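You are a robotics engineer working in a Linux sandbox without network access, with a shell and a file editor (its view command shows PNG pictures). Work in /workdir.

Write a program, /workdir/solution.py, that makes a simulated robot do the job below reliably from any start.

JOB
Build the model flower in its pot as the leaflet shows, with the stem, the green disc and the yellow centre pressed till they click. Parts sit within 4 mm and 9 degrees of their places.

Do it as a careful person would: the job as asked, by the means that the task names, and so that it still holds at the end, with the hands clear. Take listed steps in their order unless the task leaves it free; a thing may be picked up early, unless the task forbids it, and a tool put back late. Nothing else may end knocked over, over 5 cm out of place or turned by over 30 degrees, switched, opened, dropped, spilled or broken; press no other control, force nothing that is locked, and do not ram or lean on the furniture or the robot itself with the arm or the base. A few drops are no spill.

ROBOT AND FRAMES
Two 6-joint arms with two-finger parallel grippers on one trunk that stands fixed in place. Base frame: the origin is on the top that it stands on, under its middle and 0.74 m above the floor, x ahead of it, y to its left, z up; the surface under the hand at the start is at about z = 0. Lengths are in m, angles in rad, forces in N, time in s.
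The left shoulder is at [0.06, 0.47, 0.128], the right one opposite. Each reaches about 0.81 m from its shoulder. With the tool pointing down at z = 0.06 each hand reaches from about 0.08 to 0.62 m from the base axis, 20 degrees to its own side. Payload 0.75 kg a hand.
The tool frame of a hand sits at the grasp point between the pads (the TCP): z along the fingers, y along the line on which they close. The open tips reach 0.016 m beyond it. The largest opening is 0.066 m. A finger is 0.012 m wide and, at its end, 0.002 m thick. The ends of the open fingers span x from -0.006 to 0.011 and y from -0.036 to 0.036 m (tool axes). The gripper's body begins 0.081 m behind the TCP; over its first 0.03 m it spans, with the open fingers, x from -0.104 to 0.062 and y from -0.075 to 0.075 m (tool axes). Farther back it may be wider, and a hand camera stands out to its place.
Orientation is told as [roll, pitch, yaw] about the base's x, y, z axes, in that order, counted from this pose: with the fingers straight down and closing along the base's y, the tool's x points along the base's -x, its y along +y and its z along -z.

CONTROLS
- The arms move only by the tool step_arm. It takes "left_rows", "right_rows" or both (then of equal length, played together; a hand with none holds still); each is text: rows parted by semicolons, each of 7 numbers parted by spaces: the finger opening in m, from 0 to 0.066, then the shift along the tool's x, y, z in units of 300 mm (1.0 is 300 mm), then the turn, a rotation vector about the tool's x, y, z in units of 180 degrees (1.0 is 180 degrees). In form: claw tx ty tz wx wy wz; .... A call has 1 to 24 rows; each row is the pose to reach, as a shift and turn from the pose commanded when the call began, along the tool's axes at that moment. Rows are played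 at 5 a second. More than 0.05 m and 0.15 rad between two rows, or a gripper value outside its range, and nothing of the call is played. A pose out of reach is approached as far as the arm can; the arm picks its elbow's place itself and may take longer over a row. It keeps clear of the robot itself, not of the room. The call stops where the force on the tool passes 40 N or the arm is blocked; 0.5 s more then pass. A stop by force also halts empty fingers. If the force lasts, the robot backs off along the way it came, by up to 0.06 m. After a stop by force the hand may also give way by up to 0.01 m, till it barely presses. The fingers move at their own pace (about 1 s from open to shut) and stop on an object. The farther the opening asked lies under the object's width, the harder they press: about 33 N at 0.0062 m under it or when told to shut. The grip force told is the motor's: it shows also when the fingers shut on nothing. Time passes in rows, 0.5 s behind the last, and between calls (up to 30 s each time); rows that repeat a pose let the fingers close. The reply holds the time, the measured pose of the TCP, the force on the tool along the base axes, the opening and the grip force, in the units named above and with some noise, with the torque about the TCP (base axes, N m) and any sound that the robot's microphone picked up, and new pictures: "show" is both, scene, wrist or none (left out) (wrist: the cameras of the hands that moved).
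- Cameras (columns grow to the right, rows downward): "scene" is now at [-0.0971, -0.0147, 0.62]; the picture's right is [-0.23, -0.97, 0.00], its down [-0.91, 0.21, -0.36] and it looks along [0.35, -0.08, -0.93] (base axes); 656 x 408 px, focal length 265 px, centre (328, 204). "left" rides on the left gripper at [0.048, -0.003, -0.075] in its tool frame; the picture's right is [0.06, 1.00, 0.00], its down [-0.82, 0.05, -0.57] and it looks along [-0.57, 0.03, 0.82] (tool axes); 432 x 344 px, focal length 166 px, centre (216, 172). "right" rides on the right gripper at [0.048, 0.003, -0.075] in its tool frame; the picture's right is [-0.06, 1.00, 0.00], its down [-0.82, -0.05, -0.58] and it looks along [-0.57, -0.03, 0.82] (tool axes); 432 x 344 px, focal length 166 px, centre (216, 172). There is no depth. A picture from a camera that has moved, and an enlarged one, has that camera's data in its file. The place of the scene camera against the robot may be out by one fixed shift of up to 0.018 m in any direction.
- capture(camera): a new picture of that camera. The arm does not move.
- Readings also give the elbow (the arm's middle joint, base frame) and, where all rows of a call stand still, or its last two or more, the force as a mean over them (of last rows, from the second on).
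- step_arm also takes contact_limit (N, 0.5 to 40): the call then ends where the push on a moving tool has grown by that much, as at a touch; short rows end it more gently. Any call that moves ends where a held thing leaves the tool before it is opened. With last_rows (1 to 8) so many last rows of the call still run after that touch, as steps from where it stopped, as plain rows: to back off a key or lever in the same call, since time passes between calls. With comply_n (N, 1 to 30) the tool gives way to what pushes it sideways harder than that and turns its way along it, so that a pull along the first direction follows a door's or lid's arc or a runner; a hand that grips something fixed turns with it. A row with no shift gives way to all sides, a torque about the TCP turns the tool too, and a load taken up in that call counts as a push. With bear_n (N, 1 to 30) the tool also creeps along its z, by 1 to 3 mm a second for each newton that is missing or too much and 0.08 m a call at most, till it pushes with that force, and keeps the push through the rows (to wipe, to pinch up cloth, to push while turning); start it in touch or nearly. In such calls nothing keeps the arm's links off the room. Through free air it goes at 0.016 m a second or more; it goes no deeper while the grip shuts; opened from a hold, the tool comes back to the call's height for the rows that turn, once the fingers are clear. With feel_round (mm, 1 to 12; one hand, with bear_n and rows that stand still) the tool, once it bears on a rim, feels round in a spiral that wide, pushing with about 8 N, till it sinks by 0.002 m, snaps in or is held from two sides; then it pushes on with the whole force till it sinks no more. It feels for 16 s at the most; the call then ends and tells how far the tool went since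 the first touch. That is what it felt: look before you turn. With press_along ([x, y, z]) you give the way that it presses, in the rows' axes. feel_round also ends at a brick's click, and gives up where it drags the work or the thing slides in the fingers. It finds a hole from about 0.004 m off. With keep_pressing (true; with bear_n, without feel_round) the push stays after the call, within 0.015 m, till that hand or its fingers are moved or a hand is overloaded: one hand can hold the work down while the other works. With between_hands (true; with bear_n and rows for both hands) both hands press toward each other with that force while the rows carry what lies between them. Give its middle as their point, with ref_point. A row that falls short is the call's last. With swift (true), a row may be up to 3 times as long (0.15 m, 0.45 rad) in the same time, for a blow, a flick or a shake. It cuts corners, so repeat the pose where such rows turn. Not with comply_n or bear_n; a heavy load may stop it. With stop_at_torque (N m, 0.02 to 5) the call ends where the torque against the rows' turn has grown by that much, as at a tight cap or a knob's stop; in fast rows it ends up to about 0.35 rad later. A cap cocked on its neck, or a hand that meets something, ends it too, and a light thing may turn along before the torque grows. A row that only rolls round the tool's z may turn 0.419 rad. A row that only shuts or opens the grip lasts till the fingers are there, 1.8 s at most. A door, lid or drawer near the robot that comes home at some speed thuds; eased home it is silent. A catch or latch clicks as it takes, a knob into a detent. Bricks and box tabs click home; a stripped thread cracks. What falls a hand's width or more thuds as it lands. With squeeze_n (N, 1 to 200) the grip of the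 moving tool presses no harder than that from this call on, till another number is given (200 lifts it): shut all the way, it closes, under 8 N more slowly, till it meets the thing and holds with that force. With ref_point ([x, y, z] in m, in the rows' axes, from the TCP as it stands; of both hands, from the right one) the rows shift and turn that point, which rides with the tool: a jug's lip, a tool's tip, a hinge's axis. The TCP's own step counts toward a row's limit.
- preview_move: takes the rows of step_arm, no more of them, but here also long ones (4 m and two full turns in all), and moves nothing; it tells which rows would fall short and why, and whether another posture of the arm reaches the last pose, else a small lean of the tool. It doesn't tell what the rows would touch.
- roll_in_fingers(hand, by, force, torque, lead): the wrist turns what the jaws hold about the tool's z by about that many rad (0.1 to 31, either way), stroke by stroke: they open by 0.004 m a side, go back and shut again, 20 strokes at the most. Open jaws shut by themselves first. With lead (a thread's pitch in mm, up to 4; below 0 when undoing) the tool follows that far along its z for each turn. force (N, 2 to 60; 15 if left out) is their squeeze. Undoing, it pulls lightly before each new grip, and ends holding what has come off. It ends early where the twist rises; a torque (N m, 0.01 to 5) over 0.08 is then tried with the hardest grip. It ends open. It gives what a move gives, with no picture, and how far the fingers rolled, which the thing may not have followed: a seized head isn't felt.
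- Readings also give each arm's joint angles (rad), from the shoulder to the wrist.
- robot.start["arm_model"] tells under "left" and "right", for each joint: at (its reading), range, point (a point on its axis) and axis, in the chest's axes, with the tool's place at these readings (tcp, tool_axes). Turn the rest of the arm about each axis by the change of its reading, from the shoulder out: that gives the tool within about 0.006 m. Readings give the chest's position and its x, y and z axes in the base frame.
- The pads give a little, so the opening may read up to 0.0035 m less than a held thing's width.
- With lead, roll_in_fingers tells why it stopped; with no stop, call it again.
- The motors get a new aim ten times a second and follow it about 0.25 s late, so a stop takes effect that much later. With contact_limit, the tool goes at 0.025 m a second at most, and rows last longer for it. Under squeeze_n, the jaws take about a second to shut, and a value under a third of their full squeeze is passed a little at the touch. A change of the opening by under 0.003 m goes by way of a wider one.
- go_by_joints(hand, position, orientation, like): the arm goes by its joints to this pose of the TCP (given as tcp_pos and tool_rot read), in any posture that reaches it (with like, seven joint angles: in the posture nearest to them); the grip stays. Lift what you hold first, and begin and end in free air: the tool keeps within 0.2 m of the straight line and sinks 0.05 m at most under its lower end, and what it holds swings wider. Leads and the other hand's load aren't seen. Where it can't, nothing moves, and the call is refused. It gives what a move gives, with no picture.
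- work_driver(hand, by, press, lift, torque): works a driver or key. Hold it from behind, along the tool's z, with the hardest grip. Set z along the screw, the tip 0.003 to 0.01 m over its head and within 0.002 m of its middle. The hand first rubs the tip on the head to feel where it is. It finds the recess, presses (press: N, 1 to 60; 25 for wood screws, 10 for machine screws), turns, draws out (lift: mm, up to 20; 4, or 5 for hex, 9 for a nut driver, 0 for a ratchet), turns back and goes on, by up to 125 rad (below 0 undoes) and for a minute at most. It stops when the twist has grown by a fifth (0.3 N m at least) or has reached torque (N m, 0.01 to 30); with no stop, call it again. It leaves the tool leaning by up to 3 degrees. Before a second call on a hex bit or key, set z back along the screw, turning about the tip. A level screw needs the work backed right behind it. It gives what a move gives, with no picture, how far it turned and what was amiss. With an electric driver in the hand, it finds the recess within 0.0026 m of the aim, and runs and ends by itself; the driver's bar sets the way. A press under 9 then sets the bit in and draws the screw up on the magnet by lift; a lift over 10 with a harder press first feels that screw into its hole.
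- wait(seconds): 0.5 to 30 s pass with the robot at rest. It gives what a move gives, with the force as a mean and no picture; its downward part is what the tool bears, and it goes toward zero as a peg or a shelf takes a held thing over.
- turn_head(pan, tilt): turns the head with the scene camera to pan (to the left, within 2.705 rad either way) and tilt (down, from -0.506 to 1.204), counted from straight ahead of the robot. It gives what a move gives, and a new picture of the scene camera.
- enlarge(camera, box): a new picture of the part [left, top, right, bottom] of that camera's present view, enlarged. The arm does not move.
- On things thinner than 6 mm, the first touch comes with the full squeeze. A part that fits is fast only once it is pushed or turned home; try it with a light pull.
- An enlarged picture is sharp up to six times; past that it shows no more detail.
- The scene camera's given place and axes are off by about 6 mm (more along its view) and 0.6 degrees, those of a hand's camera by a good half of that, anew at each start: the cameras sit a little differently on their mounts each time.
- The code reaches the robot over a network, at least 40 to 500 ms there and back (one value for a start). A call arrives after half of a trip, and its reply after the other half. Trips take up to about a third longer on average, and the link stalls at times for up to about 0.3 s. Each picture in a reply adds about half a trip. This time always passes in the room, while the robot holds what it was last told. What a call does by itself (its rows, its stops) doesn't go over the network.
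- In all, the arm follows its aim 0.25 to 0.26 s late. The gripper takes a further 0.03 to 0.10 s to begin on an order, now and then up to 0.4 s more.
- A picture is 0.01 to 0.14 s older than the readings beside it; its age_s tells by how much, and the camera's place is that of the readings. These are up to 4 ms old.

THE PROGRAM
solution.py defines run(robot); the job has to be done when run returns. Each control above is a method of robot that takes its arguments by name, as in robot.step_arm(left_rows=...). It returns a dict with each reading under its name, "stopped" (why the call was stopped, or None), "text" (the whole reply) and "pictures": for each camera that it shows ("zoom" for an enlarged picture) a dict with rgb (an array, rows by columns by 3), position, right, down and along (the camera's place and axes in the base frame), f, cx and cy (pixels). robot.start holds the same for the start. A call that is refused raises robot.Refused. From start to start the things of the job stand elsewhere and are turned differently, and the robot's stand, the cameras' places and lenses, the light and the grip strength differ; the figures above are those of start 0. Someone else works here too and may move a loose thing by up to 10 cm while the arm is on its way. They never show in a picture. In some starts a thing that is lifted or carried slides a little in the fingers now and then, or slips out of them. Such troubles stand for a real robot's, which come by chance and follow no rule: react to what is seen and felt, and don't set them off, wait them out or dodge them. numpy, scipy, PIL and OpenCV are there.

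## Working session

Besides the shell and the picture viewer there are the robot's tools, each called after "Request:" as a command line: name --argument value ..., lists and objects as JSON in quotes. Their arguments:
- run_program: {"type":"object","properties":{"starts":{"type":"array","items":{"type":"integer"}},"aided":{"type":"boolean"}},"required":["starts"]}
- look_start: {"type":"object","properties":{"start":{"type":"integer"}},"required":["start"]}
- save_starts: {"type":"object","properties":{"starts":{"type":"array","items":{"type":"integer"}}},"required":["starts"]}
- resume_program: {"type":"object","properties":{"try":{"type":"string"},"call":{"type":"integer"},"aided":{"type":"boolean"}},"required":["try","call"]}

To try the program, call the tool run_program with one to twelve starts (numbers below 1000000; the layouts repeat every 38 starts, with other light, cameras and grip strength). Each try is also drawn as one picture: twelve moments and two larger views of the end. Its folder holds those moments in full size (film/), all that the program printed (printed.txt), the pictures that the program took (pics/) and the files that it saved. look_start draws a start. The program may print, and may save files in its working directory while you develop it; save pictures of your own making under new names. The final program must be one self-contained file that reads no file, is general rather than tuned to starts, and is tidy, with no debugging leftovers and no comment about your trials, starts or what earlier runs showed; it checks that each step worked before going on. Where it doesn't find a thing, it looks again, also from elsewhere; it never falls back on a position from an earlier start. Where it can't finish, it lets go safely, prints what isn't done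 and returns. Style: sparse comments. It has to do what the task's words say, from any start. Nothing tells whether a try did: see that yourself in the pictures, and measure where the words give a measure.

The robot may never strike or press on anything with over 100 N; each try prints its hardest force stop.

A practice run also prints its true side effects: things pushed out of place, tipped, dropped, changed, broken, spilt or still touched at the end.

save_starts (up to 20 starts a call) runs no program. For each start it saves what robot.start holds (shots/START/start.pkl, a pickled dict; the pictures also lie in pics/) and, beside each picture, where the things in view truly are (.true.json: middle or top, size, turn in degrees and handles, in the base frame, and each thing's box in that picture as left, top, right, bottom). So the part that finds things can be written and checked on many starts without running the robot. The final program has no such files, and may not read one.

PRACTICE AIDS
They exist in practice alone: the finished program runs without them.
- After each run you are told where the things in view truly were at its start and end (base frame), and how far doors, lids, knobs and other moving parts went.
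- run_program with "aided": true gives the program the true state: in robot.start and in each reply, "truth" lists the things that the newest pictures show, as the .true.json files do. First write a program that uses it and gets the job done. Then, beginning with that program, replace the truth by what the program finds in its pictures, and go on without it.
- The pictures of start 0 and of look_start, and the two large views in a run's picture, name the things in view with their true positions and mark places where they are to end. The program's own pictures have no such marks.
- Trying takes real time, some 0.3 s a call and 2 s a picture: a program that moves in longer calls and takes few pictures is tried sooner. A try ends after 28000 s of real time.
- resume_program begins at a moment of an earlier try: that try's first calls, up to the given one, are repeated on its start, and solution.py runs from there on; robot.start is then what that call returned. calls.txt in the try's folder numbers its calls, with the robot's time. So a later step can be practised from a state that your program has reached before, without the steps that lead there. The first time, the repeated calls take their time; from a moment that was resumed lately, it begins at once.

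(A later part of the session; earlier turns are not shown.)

Request:
run_program --starts '[5000,5001,5002,5003,5004,5005,5006,5007,5008,5009,5010,5011]'

```text
start 5000: the program ran to its end; ended at 1143 s after 809 calls; force stops 0; side effects: none; picture: runs/045_start5000/film.png
truly, at the start (base frame, m): weighted flower pot middle [0.253, -0.027, 0.033], turned -159.0 degrees; model petal middle [0.137, 0.218, 0.006], turned 140.0 degrees; model petal middle [0.135, 0.308, 0.006], turned -157.0 degrees; model petal middle [0.388, 0.051, 0.003], turned -151.0 degrees; model petal middle [0.195, 0.102, 0.006], turned -117.0 degrees; model petal middle [0.158, -0.191, 0.008], turned 1.0 degrees; model petal middle [0.299, -0.266, 0.009], turned -160.0 degrees; model petal middle [0.159, -0.275, 0.007], turned 118.0 degrees; model petal middle [0.187, -0.372, 0.003], turned -1.0 degrees; model leaf middle [0.323, 0.343, 0.008], turned 149.0 degrees; model leaf middle [0.111, -0.257, 0.014], turned 101.0 degrees; model stem middle [0.338, 0.158, 0.075], turned -92.0 degrees; slotted blossom disc middle [0.378, -0.338, 0.025], turned -5.0 degrees; yellow flower centre middle [0.281, 0.22, 0.017], turned 133.0 degrees; blossom parts board middle [0.29, -0.24, 0.012], turned -88.0 degrees; model flower leaflet middle [0.542, 0.029, 0.133], turned -89.0 degrees
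truly, at the end (base frame, m): weighted flower pot middle [0.252, -0.027, 0.033], turned -159.0 degrees; model petal middle [0.235, 0.022, 0.2], turned 111.0 degrees; model petal middle [0.231, -0.074, 0.2], turned -114.0 degrees; model petal middle [0.299, -0.048, 0.2], turned -24.0 degrees; model petal middle [0.271, -0.075, 0.2], turned -69.0 degrees; model petal middle [0.273, 0.02, 0.2], turned 66.0 degrees; model petal middle [0.301, -0.009, 0.2], turned 21.0 degrees; model petal middle [0.204, -0.046, 0.2], turned -159.0 degrees; model petal middle [0.205, -0.006, 0.2], turned 156.0 degrees; model leaf middle [0.194, -0.049, 0.091], turned -159.0 degrees; model leaf middle [0.311, -0.005, 0.091], turned 21.0 degrees; model stem middle [0.252, -0.027, 0.117], turned 107.0 degrees; slotted blossom disc middle [0.252, -0.027, 0.19], turned 21.0 degrees; yellow flower centre middle [0.252, -0.027, 0.211], turned -27.0 degrees; blossom parts board middle [0.29, -0.24, 0.012], turned -88.0 degrees; stem parts board middle [0.28, 0.22, 0.012], turned -92.0 degrees
Setback: the right hand missed the leaf.
Setback: the right hand missed the leaf.
Setback: the right hand missed the leaf.
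Setback: the petal is not where it was.
The flower is built.

start 5001: the program ran to its end; ended at 1130 s after 742 calls; force stops 0; side effects: none; picture: runs/045_start5001/film.png
truly, at the start (base frame, m): weighted flower pot middle [0.314, 0.017, 0.033], turned -47.0 degrees; model petal middle [0.281, 0.396, 0.006], turned 95.0 degrees; model petal middle [0.539, 0.408, 0.003], turned 78.0 degrees; model petal middle [0.181, 0.374, 0.003], turned -81.0 degrees; model petal middle [0.251, 0.161, 0.011], turned 178.0 degrees; model petal middle [0.444, 0.052, 0.003], turned 88.0 degrees; model petal middle [0.208, -0.091, 0.006], turned -149.0 degrees; model petal middle [0.079, -0.093, 0.003], turned 75.0 degrees; model petal middle [0.183, -0.333, 0.003], turned 89.0 degrees; model leaf middle [0.072, 0.259, 0.005], turned -150.0 degrees; model leaf middle [0.411, -0.254, 0.012], turned 72.0 degrees; model stem middle [0.41, 0.206, 0.075], turned -90.0 degrees; slotted blossom disc middle [0.419, -0.137, 0.025], turned -91.0 degrees; yellow flower centre middle [0.428, 0.294, 0.017], turned 138.0 degrees; stem parts board middle [0.349, 0.266, 0.012], turned -90.0 degrees; blossom parts board middle [0.342, -0.202, 0.012], turned -92.0 degrees
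truly, at the end (base frame, m): weighted flower pot middle [0.314, 0.017, 0.033], turned -47.0 degrees; model petal middle [0.366, 0.016, 0.2], turned -2.0 degrees; model petal middle [0.313, -0.034, 0.2], turned -92.0 degrees; model petal middle [0.316, 0.069, 0.2], turned 88.0 degrees; model petal middle [0.263, 0.019, 0.2], turned 178.0 degrees; model petal middle [0.279, 0.055, 0.2], turned 133.0 degrees; model petal middle [0.35, -0.02, 0.2], turned -47.0 degrees; model petal middle [0.352, 0.052, 0.2], turned 43.0 degrees; model petal middle [0.277, -0.018, 0.2], turned -137.0 degrees; model leaf middle [0.271, 0.063, 0.091], turned 133.0 degrees; model leaf middle [0.357, -0.028, 0.091], turned -47.0 degrees; model stem middle [0.314, 0.017, 0.117], turned -49.0 degrees; slotted blossom disc middle [0.314, 0.017, 0.19], turned -137.0 degrees; yellow flower centre middle [0.314, 0.017, 0.211], turned 119.0 degrees; stem parts board middle [0.349, 0.266, 0.012], turned -90.0 degrees; blossom parts board middle [0.342, -0.202, 0.012], turned -92.0 degrees
The flower is built.

start 5002: the program ran to its end; ended at 1786 s after 1063 calls; force stops 0; side effects: none; picture: runs/045_start5002/film.png
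truly, at the start (base frame, m): weighted flower pot middle [0.342, 0.07, 0.033], turned -41.0 degrees; model petal middle [0.147, 0.287, 0.003], turned 87.0 degrees; model petal middle [0.235, 0.069, 0.003], turned -108.0 degrees; model petal middle [0.383, 0.281, 0.009], turned -147.0 degrees; model petal middle [0.283, 0.225, 0.009], turned -36.0 degrees; model petal middle [0.266, -0.145, 0.009], turned 152.0 degrees; model petal middle [0.291, -0.05, 0.003], turned -16.0 degrees; model petal middle [0.056, -0.244, 0.003], turned -6.0 degrees; model petal middle [0.349, -0.224, 0.009], turned 160.0 degrees; model leaf middle [0.446, 0.391, 0.006], turned -166.0 degrees; model leaf middle [0.092, 0.015, 0.005], turned 90.0 degrees; model stem middle [0.39, 0.215, 0.075], turned -90.0 degrees; slotted blossom disc middle [0.377, -0.134, 0.025], turned -172.0 degrees; yellow flower centre middle [0.34, 0.453, 0.011], turned 50.0 degrees; stem parts board middle [0.33, 0.275, 0.012], turned -90.0 degrees; blossom parts board middle [0.33, -0.195, 0.012], turned -90.0 degrees
truly, at the end (base frame, m): weighted flower pot middle [0.342, 0.07, 0.033], turned -41.0 degrees; model petal middle [0.308, 0.031, 0.2], turned -131.0 degrees; model petal middle [0.303, 0.104, 0.2], turned 139.0 degrees; model petal middle [0.346, 0.019, 0.2], turned -86.0 degrees; model petal middle [0.394, 0.074, 0.2], turned 4.0 degrees; model petal middle [0.376, 0.11, 0.2], turned 49.0 degrees; model petal middle [0.381, 0.036, 0.2], turned -41.0 degrees; model petal middle [0.338, 0.122, 0.2], turned 94.0 degrees; model petal middle [0.291, 0.067, 0.2], turned -176.0 degrees; model leaf middle [0.389, 0.029, 0.091], turned -41.0 degrees; model leaf middle [0.295, 0.111, 0.091], turned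 139.0 degrees; model stem middle [0.342, 0.07, 0.117], turned -40.0 degrees; slotted blossom disc middle [0.342, 0.07, 0.19], turned -41.0 degrees; yellow flower centre middle [0.342, 0.07, 0.211], turned -19.0 degrees; stem parts board middle [0.33, 0.275, 0.012], turned -90.0 degrees; blossom parts board middle [0.33, -0.195, 0.012], turned -90.0 degrees
Setback: the disc is not where it was.
The flower is built.

start 5003: the program ran to its end; ended at 1137 s after 850 calls; force stops 0; side effects: none; picture: runs/045_start5003/film.png
truly, at the start (base frame, m): weighted flower pot middle [0.308, -0.051, 0.033], turned 79.0 degrees; model petal middle [0.203, 0.334, 0.008], turned -71.0 degrees; model petal middle [0.201, -0.006, 0.003], turned 121.0 degrees; model petal middle [0.308, 0.261, 0.013], turned 178.0 degrees; model petal middle [0.082, 0.32, 0.003], turned 22.0 degrees; model petal middle [0.25, -0.441, 0.003], turned 18.0 degrees; model petal middle [0.206, -0.256, 0.009], turned 104.0 degrees; model petal middle [0.028, -0.176, 0.003], turned -48.0 degrees; model petal middle [0.416, -0.243, 0.007], turned -60.0 degrees; model leaf middle [0.195, 0.083, 0.008], turned -129.0 degrees; model leaf middle [0.331, -0.188, 0.011], turned 28.0 degrees; model stem middle [0.34, 0.165, 0.075], turned -90.0 degrees; slotted blossom disc middle [0.374, 0.059, 0.019], turned 92.0 degrees; yellow flower centre middle [0.394, 0.161, 0.017], turned 160.0 degrees; stem parts board middle [0.28, 0.225, 0.012], turned -90.0 degrees; model flower leaflet middle [0.549, 0.015, 0.133], turned -90.0 degrees
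truly, at the end (base frame, m): weighted flower pot middle [0.308, -0.051, 0.033], turned 79.0 degrees; model petal middle [0.337, -0.094, 0.2], turned -55.0 degrees; model petal middle [0.266, -0.081, 0.2], turned -146.0 degrees; model petal middle [0.257, -0.042, 0.2], turned 169.0 degrees; model petal middle [0.298, -0.102, 0.2], turned -100.0 degrees; model petal middle [0.278, -0.009, 0.2], turned 125.0 degrees; model petal middle [0.359, -0.06, 0.2], turned -11.0 degrees; model petal middle [0.35, -0.022, 0.2], turned 35.0 degrees; model petal middle [0.318, -0.001, 0.2], turned 80.0 degrees; model leaf middle [0.297, -0.113, 0.091], turned -101.0 degrees; model leaf middle [0.319, 0.01, 0.091], turned 79.0 degrees; model stem middle [0.308, -0.051, 0.117], turned 169.0 degrees; slotted blossom disc middle [0.308, -0.051, 0.19], turned 170.0 degrees; yellow flower centre middle [0.308, -0.051, 0.211], turned 86.0 degrees; blossom parts board middle [0.28, -0.245, 0.012], turned -90.0 degrees; stem parts board middle [0.28, 0.225, 0.012], turned -90.0 degrees
The flower is built.

start 5004: the program ran to its end; ended at 1105 s after 812 calls; force stops 0; side effects: none; picture: runs/045_start5004/film.png
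truly, at the start (base frame, m): weighted flower pot middle [0.292, 0.059, 0.033], turned 168.0 degrees; model petal middle [0.244, 0.335, 0.02], turned 1.0 degrees; model petal middle [0.567, 0.302, 0.003], turned -30.0 degrees; model petal middle [0.389, 0.269, 0.009], turned 72.0 degrees; model petal middle [0.262, 0.163, 0.018], turned 126.0 degrees; model petal middle [0.322, -0.167, 0.009], turned 108.0 degrees; model petal middle [0.271, -0.038, 0.003], turned 169.0 degrees; model petal middle [0.428, -0.371, 0.003], turned 112.0 degrees; model petal middle [0.256, -0.378, 0.003], turned -85.0 degrees; model leaf middle [0.278, 0.447, 0.005], turned 31.0 degrees; model leaf middle [0.382, -0.174, 0.019], turned 126.0 degrees; model stem middle [0.376, 0.199, 0.075], turned -89.0 degrees; slotted blossom disc middle [0.182, -0.376, 0.019], turned -174.0 degrees; yellow flower centre middle [0.172, 0.275, 0.013], turned -94.0 degrees; stem parts board middle [0.315, 0.258, 0.012], turned -89.0 degrees; blossom parts board middle [0.33, -0.195, 0.012], turned -90.0 degrees
truly, at the end (base frame, m): weighted flower pot middle [0.293, 0.058, 0.033], turned 168.0 degrees; model petal middle [0.322, 0.016, 0.2], turned -56.0 degrees; model petal middle [0.343, 0.048, 0.2], turned -11.0 degrees; model petal middle [0.264, 0.101, 0.2], turned 124.0 degrees; model petal middle [0.242, 0.068, 0.2], turned 169.0 degrees; model petal middle [0.336, 0.087, 0.2], turned 34.0 degrees; model petal middle [0.25, 0.029, 0.2], turned -146.0 degrees; model petal middle [0.283, 0.008, 0.2], turned -101.0 degrees; model petal middle [0.303, 0.109, 0.2], turned 79.0 degrees; model leaf middle [0.354, 0.045, 0.091], turned -12.0 degrees; model leaf middle [0.232, 0.072, 0.091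], turned 168.0 degrees; model stem middle [0.293, 0.058, 0.117], turned -103.0 degrees; slotted blossom disc middle [0.293, 0.058, 0.19], turned 79.0 degrees; yellow flower centre middle [0.293, 0.058, 0.211], turned 15.0 degrees; stem parts board middle [0.315, 0.258, 0.012], turned -89.0 degrees; blossom parts board middle [0.33, -0.195, 0.012], turned -90.0 degrees
The flower is built.

start 5005: the program ran to its end; ended at 1104 s after 696 calls; force stops 0; side effects: none; picture: runs/045_start5005/film.png
truly, at the start (base frame, m): weighted flower pot middle [0.312, -0.063, 0.033], turned -82.0 degrees; model petal middle [0.335, 0.103, 0.009], turned -5.0 degrees; model petal middle [0.215, 0.37, 0.003], turned 127.0 degrees; model petal middle [0.459, 0.349, 0.003], turned 91.0 degrees; model petal middle [0.322, 0.044, 0.008], turned 89.0 degrees; model petal middle [0.445, -0.096, 0.003], turned 11.0 degrees; model petal middle [0.297, -0.187, 0.006], turned 91.0 degrees; model petal middle [0.37, -0.298, 0.009], turned -159.0 degrees; model petal middle [0.444, -0.167, 0.003], turned -59.0 degrees; model leaf middle [0.5, 0.22, 0.008], turned -20.0 degrees; model leaf middle [0.453, -0.425, 0.005], turned -94.0 degrees; model stem middle [0.402, 0.107, 0.075], turned -92.0 degrees; slotted blossom disc middle [0.257, -0.443, 0.019], turned 88.0 degrees; yellow flower centre middle [0.315, 0.365, 0.011], turned 73.0 degrees; blossom parts board middle [0.318, -0.315, 0.012], turned -98.0 degrees; stem parts board middle [0.344, 0.169, 0.012], turned -92.0 degrees
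truly, at the end (base frame, m): weighted flower pot middle [0.312, -0.062, 0.033], turned -82.0 degrees; model petal middle [0.32, -0.113, 0.2], turned -81.0 degrees; model petal middle [0.354, -0.092, 0.2], turned -36.0 degrees; model petal middle [0.304, -0.011, 0.2], turned 99.0 degrees; model petal middle [0.27, -0.031, 0.2], turned 144.0 degrees; model petal middle [0.363, -0.054, 0.2], turned 9.0 degrees; model petal middle [0.342, -0.02, 0.2], turned 54.0 degrees; model petal middle [0.281, -0.103, 0.2], turned -126.0 degrees; model petal middle [0.261, -0.07, 0.2], turned -171.0 degrees; model leaf middle [0.303, 0.0, 0.091], turned 98.0 degrees; model leaf middle [0.322, -0.124, 0.091], turned -82.0 degrees; model stem middle [0.312, -0.062, 0.117], turned -82.0 degrees; slotted blossom disc middle [0.312, -0.062, 0.19], turned 99.0 degrees; yellow flower centre middle [0.312, -0.062, 0.211], turned 174.0 degrees; blossom parts board middle [0.319, -0.315, 0.012], turned -97.0 degrees; stem parts board middle [0.344, 0.169, 0.012], turned -92.0 degrees
The flower is built.

start 5006: the program ran to its end; ended at 997 s after 696 calls; force stops 0; side effects: none; picture: runs/045_start5006/film.png
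truly, at the start (base frame, m): weighted flower pot middle [0.379, -0.022, 0.033], turned -86.0 degrees; model petal middle [0.462, 0.083, 0.007], turned -68.0 degrees; model petal middle [0.523, 0.261, 0.003], turned 85.0 degrees; model petal middle [0.086, 0.087, 0.003], turned 132.0 degrees; model petal middle [0.274, 0.062, 0.013], turned -1.0 degrees; model petal middle [0.22, -0.199, 0.008], turned 27.0 degrees; model petal middle [0.419, -0.312, 0.009], turned -13.0 degrees; model petal middle [0.163, -0.32, 0.003], turned 112.0 degrees; model petal middle [0.346, -0.247, 0.009], turned 78.0 degrees; model leaf middle [0.192, -0.022, 0.005], turned -148.0 degrees; model leaf middle [0.466, -0.418, 0.008], turned -58.0 degrees; model stem middle [0.39, 0.115, 0.075], turned -90.0 degrees; slotted blossom disc middle [0.445, -0.24, 0.025], turned 23.0 degrees; yellow flower centre middle [0.188, 0.351, 0.011], turned -19.0 degrees; blossom parts board middle [0.33, -0.295, 0.012], turned -90.0 degrees; stem parts board middle [0.33, 0.175, 0.012], turned -90.0 degrees
truly, at the end (base frame, m): weighted flower pot middle [0.379, -0.022, 0.033], turned -86.0 degrees; model petal middle [0.383, -0.073, 0.2], turned -86.0 degrees; model petal middle [0.34, 0.012, 0.2], turned 139.0 degrees; model petal middle [0.43, -0.018, 0.2], turned 4.0 degrees; model petal middle [0.418, -0.056, 0.2], turned -41.0 degrees; model petal middle [0.376, 0.03, 0.2], turned 94.0 degrees; model petal middle [0.328, -0.025, 0.2], turned -176.0 degrees; model petal middle [0.345, -0.061, 0.2], turned -131.0 degrees; model petal middle [0.412, 0.018, 0.2], turned 49.0 degrees; model leaf middle [0.374, 0.041, 0.091], turned 94.0 degrees; model leaf middle [0.383, -0.084, 0.091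], turned -86.0 degrees; model stem middle [0.379, -0.022, 0.117], turned -88.0 degrees; slotted blossom disc middle [0.379, -0.022, 0.19], turned 94.0 degrees; yellow flower centre middle [0.379, -0.022, 0.211], turned -137.0 degrees; blossom parts board middle [0.33, -0.295, 0.012], turned -90.0 degrees; stem parts board middle [0.33, 0.175, 0.012], turned -90.0 degrees
The flower is built.

start 5007: the program ran to its end; ended at 1535 s after 988 calls; force stops 0; side effects: none; picture: runs/045_start5007/film.png
truly, at the start (base frame, m): weighted flower pot middle [0.283, -0.085, 0.033], turned -171.0 degrees; model petal middle [0.345, 0.313, 0.003], turned -175.0 degrees; model petal middle [0.16, 0.3, 0.003], turned -83.0 degrees; model petal middle [0.125, 0.107, 0.003], turned 76.0 degrees; model petal middle [0.318, 0.027, 0.003], turned 179.0 degrees; model petal middle [0.441, -0.256, 0.007], turned -51.0 degrees; model petal middle [0.422, -0.098, 0.003], turned -59.0 degrees; model petal middle [0.331, -0.322, 0.009], turned -162.0 degrees; model petal middle [0.184, -0.35, 0.006], turned -164.0 degrees; model leaf middle [0.481, 0.252, 0.008], turned -8.0 degrees; model leaf middle [0.185, -0.271, 0.009], turned -178.0 degrees; model stem middle [0.386, 0.103, 0.075], turned -87.0 degrees; slotted blossom disc middle [0.293, -0.419, 0.026], turned -89.0 degrees; yellow flower centre middle [0.404, 0.191, 0.017], turned 15.0 degrees; stem parts board middle [0.323, 0.16, 0.012], turned -87.0 degrees; blossom parts board middle [0.317, -0.318, 0.012], turned -80.0 degrees
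truly, at the end (base frame, m): weighted flower pot middle [0.283, -0.085, 0.033], turned -172.0 degrees; model petal middle [0.291, -0.136, 0.2], turned -81.0 degrees; model petal middle [0.334, -0.077, 0.2], turned 9.0 degrees; model petal middle [0.242, -0.055, 0.2], turned 144.0 degrees; model petal middle [0.325, -0.116, 0.2], turned -36.0 degrees; model petal middle [0.314, -0.044, 0.2], turned 54.0 degrees; model petal middle [0.253, -0.127, 0.2], turned -126.0 degrees; model petal middle [0.233, -0.093, 0.2], turned -171.0 degrees; model petal middle [0.276, -0.034, 0.2], turned 99.0 degrees; model leaf middle [0.221, -0.094, 0.091], turned -172.0 degrees; model leaf middle [0.346, -0.077, 0.091], turned 8.0 degrees; model stem middle [0.283, -0.085, 0.117], turned -171.0 degrees; slotted blossom disc middle [0.283, -0.085, 0.19], turned -81.0 degrees; yellow flower centre middle [0.283, -0.085, 0.211], turned 80.0 degrees; blossom parts board middle [0.317, -0.318, 0.012], turned -80.0 degrees
Setback: the right arm stopped in row 9 (right hand): the held thing left the tool; the commanded pose is now the measured one.
Setback: the petal is not where it was.
Setback: the petal is not where it was.
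The flower is built.

start 5008: the program ran to its end; ended at 1198 s after 796 calls; force stops 0; side effects: none; picture: runs/045_start5008/film.png
truly, at the start (base frame, m): weighted flower pot middle [0.248, 0.014, 0.033], turned -42.0 degrees; model petal middle [0.287, 0.237, 0.009], turned 86.0 degrees; model petal middle [0.371, -0.046, 0.003], turned 12.0 degrees; model petal middle [0.253, 0.426, 0.003], turned -87.0 degrees; model petal middle [0.391, 0.041, 0.003], turned 173.0 degrees; model petal middle [0.358, -0.373, 0.008], turned -149.0 degrees; model petal middle [0.212, -0.164, 0.016], turned -28.0 degrees; model petal middle [0.258, -0.293, 0.009], turned -76.0 degrees; model petal middle [0.283, -0.103, 0.008], turned -87.0 degrees; model leaf middle [0.018, 0.177, 0.005], turned 146.0 degrees; model leaf middle [0.062, -0.257, 0.005], turned 107.0 degrees; model stem middle [0.34, 0.165, 0.075], turned -90.0 degrees; slotted blossom disc middle [0.348, -0.22, 0.025], turned 12.0 degrees; yellow flower centre middle [0.454, 0.273, 0.011], turned 175.0 degrees; stem parts board middle [0.28, 0.225, 0.012], turned -90.0 degrees; model flower leaflet middle [0.555, -0.016, 0.133], turned -88.0 degrees
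truly, at the end (base frame, m): weighted flower pot middle [0.248, 0.014, 0.033], turned -42.0 degrees; model petal middle [0.213, -0.024, 0.2], turned -132.0 degrees; model petal middle [0.196, 0.012, 0.2], turned -177.0 degrees; model petal middle [0.286, -0.021, 0.2], turned -42.0 degrees; model petal middle [0.21, 0.049, 0.2], turned 138.0 degrees; model petal middle [0.245, 0.066, 0.2], turned 93.0 degrees; model petal middle [0.299, 0.017, 0.2], turned 3.0 degrees; model petal middle [0.282, 0.053, 0.2], turned 48.0 degrees; model petal middle [0.25, -0.037, 0.2], turned -87.0 degrees; model leaf middle [0.201, 0.056, 0.091], turned 138.0 degrees; model leaf middle [0.294, -0.028, 0.091], turned -42.0 degrees; model stem middle [0.248, 0.014, 0.117], turned 47.0 degrees; slotted blossom disc middle [0.248, 0.014, 0.19], turned 48.0 degrees; yellow flower centre middle [0.248, 0.014, 0.211], turned 103.0 degrees; blossom parts board middle [0.28, -0.245, 0.012], turned -90.0 degrees; stem parts board middle [0.28, 0.225, 0.012], turned -90.0 degrees
The flower is built.

start 5009: the program ran to its end; ended at 985 s after 759 calls; force stops 0; side effects: none; picture: runs/045_start5009/film.png
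truly, at the start (base frame, m): weighted flower pot middle [0.277, -0.087, 0.033], turned 159.0 degrees; model petal middle [0.415, 0.372, 0.003], turned 142.0 degrees; model petal middle [0.4, -0.093, 0.003], turned -93.0 degrees; model petal middle [0.307, 0.388, 0.003], turned -10.0 degrees; model petal middle [0.407, 0.035, 0.006], turned -136.0 degrees; model petal middle [0.081, -0.146, 0.003], turned 124.0 degrees; model petal middle [0.4, -0.325, 0.009], turned 7.0 degrees; model petal middle [0.477, -0.377, 0.006], turned 56.0 degrees; model petal middle [0.297, -0.341, 0.009], turned 5.0 degrees; model leaf middle [0.319, 0.226, 0.015], turned 171.0 degrees; model leaf middle [0.447, -0.107, 0.005], turned -92.0 degrees; model stem middle [0.376, 0.102, 0.075], turned -90.0 degrees; slotted blossom disc middle [0.384, -0.223, 0.025], turned 99.0 degrees; yellow flower centre middle [0.241, 0.035, 0.013], turned -57.0 degrees; stem parts board middle [0.316, 0.163, 0.012], turned -90.0 degrees; blossom parts board middle [0.342, -0.307, 0.012], turned -94.0 degrees
truly, at the end (base frame, m): weighted flower pot middle [0.277, -0.087, 0.033], turned 159.0 degrees; model petal middle [0.256, -0.04, 0.2], turned 114.0 degrees; model petal middle [0.258, -0.135, 0.2], turned -111.0 degrees; model petal middle [0.297, -0.134, 0.2], turned -66.0 degrees; model petal middle [0.325, -0.105, 0.2], turned -21.0 degrees; model petal middle [0.229, -0.108, 0.2], turned -156.0 degrees; model petal middle [0.324, -0.066, 0.2], turned 24.0 degrees; model petal middle [0.229, -0.068, 0.2], turned 159.0 degrees; model petal middle [0.295, -0.039, 0.2], turned 69.0 degrees; model leaf middle [0.335, -0.109, 0.091], turned -21.0 degrees; model leaf middle [0.218, -0.065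, 0.091], turned 159.0 degrees; model stem middle [0.277, -0.087, 0.117], turned -22.0 degrees; slotted blossom disc middle [0.277, -0.087, 0.19], turned 159.0 degrees; yellow flower centre middle [0.277, -0.087, 0.211], turned 43.0 degrees; blossom parts board middle [0.342, -0.307, 0.012], turned -94.0 degrees
The flower is built.

start 5010: the program ran to its end; ended at 1124 s after 795 calls; force stops 0; side effects: none; picture: runs/045_start5010/film.png
truly, at the start (base frame, m): weighted flower pot middle [0.27, -0.102, 0.033], turned -1.0 degrees; model petal middle [0.18, 0.21, 0.003], turned -84.0 degrees; model petal middle [0.33, 0.369, 0.003], turned 70.0 degrees; model petal middle [0.532, 0.311, 0.003], turned -93.0 degrees; model petal middle [0.269, 0.054, 0.006], turned 170.0 degrees; model petal middle [0.445, -0.005, 0.003], turned -43.0 degrees; model petal middle [0.324, -0.507, 0.003], turned 133.0 degrees; model petal middle [0.298, -0.193, 0.009], turned -172.0 degrees; model petal middle [0.459, -0.406, 0.008], turned 6.0 degrees; model leaf middle [0.107, 0.144, 0.005], turned 104.0 degrees; model leaf middle [0.387, -0.338, 0.011], turned -23.0 degrees; model stem middle [0.39, 0.115, 0.075], turned -90.0 degrees; slotted blossom disc middle [0.076, -0.123, 0.019], turned 180.0 degrees; yellow flower centre middle [0.235, 0.357, 0.011], turned -48.0 degrees; blossom parts board middle [0.33, -0.295, 0.012], turned -90.0 degrees; stem parts board middle [0.33, 0.175, 0.012], turned -90.0 degrees
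truly, at the end (base frame, m): weighted flower pot middle [0.269, -0.102, 0.033], turned -1.0 degrees; model petal middle [0.218, -0.1, 0.2], turned 178.0 degrees; model petal middle [0.271, -0.05, 0.2], turned 88.0 degrees; model petal middle [0.305, -0.139, 0.2], turned -47.0 degrees; model petal middle [0.321, -0.103, 0.2], turned -2.0 degrees; model petal middle [0.268, -0.153, 0.2], turned -92.0 degrees; model petal middle [0.232, -0.137, 0.2], turned -137.0 degrees; model petal middle [0.234, -0.064, 0.2], turned 133.0 degrees; model petal middle [0.307, -0.067, 0.2], turned 43.0 degrees; model leaf middle [0.332, -0.103, 0.091], turned -1.0 degrees; model leaf middle [0.207, -0.1, 0.091], turned 179.0 degrees; model stem middle [0.269, -0.102, 0.117], turned 0.0 degrees; slotted blossom disc middle [0.269, -0.102, 0.19], turned 178.0 degrees; yellow flower centre middle [0.269, -0.102, 0.211], turned 38.0 degrees; blossom parts board middle [0.33, -0.295, 0.012], turned -90.0 degrees; stem parts board middle [0.33, 0.175, 0.012], turned -90.0 degrees
The flower is built.

start 5011: the program ran to its end; ended at 1330 s after 743 calls; force stops 0; side effects: none; picture: runs/045_start5011/film.png
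truly, at the start (base frame, m): weighted flower pot middle [0.293, -0.08, 0.033], turned -87.0 degrees; model petal middle [0.139, 0.097, 0.003], turned 28.0 degrees; model petal middle [0.382, 0.173, 0.009], turned -93.0 degrees; model petal middle [0.599, 0.157, 0.003], turned 126.0 degrees; model petal middle [0.224, 0.032, 0.008], turned 86.0 degrees; model petal middle [0.372, -0.446, 0.003], turned -169.0 degrees; model petal middle [0.419, -0.066, 0.003], turned 104.0 degrees; model petal middle [0.414, -0.152, 0.003], turned -13.0 degrees; model petal middle [0.187, -0.35, 0.006], turned -135.0 degrees; model leaf middle [0.561, 0.317, 0.005], turned 7.0 degrees; model leaf middle [0.391, -0.345, 0.011], turned -96.0 degrees; model stem middle [0.39, 0.115, 0.075], turned -90.0 degrees; slotted blossom disc middle [0.138, -0.187, 0.019], turned 67.0 degrees; yellow flower centre middle [0.194, 0.354, 0.011], turned 57.0 degrees; stem parts board middle [0.33, 0.175, 0.012], turned -90.0 degrees; model flower leaflet middle [0.577, -0.105, 0.133], turned -89.0 degrees
truly, at the end (base frame, m): weighted flower pot middle [0.293, -0.08, 0.033], turned -87.0 degrees; model petal middle [0.328, -0.041, 0.2], turned 48.0 degrees; model petal middle [0.296, -0.131, 0.2], turned -87.0 degrees; model petal middle [0.255, -0.045, 0.2], turned 138.0 degrees; model petal middle [0.291, -0.028, 0.2], turned 93.0 degrees; model petal middle [0.242, -0.082, 0.2], turned -177.0 degrees; model petal middle [0.345, -0.077, 0.2], turned 2.0 degrees; model petal middle [0.258, -0.118, 0.2], turned -132.0 degrees; model petal middle [0.331, -0.115, 0.2], turned -42.0 degrees; model leaf middle [0.289, -0.017, 0.091], turned 93.0 degrees; model leaf middle [0.297, -0.142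, 0.091], turned -87.0 degrees; model stem middle [0.293, -0.08, 0.117], turned -87.0 degrees; slotted blossom disc middle [0.293, -0.08, 0.19], turned 3.0 degrees; yellow flower centre middle [0.293, -0.08, 0.211], turned 149.0 degrees; blossom parts board middle [0.33, -0.295, 0.012], turned -90.0 degrees; stem parts board middle [0.33, 0.175, 0.012], turned -90.0 degrees
The flower is built.
```

```bash
cd /workdir && ls runs/045_start5000 && ls runs/045_start5000/film && ls runs/045_start5000/pics | wc -l && head -5 runs/045_start5000/calls.txt | cut -c1-300 && for s in 5000 5001 5002 5003 5004 5005 5006 5007 5008 5009 5010 5011; do echo $s $(grep -ci "click" runs/045_start$s/calls.txt) $(grep -ci "thud" runs/045_start$s/calls.txt); done; ls tools
```

```text
calls.txt
film
film.png
pics
printed.txt
solution.py
00_0s.png
01_40s.png
02_92s.png
03_155s.png
04_235s.png
05_366s.png
06_548s.png
07_650s.png
08_768s.png
09_904s.png
10_1048s.png
11_1143s.png
882
1 1.2 s turn_head
2 2.1 s go_by_joints
3 7.0 s step_arm
4 8.4 s step_arm
5 8.5 s capture
5000 0 0
5001 0 0
5002 0 0
5003 0 0
5004 0 0
5005 0 0
5006 0 0
5007 0 0
5008 0 0
5009 0 0
5010 0 0
5011 0 0
builders.py
ed.py
fake.py
lg.py
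lib.py
mont.py
offline.py
rect.py
sb.py
snap.py
```

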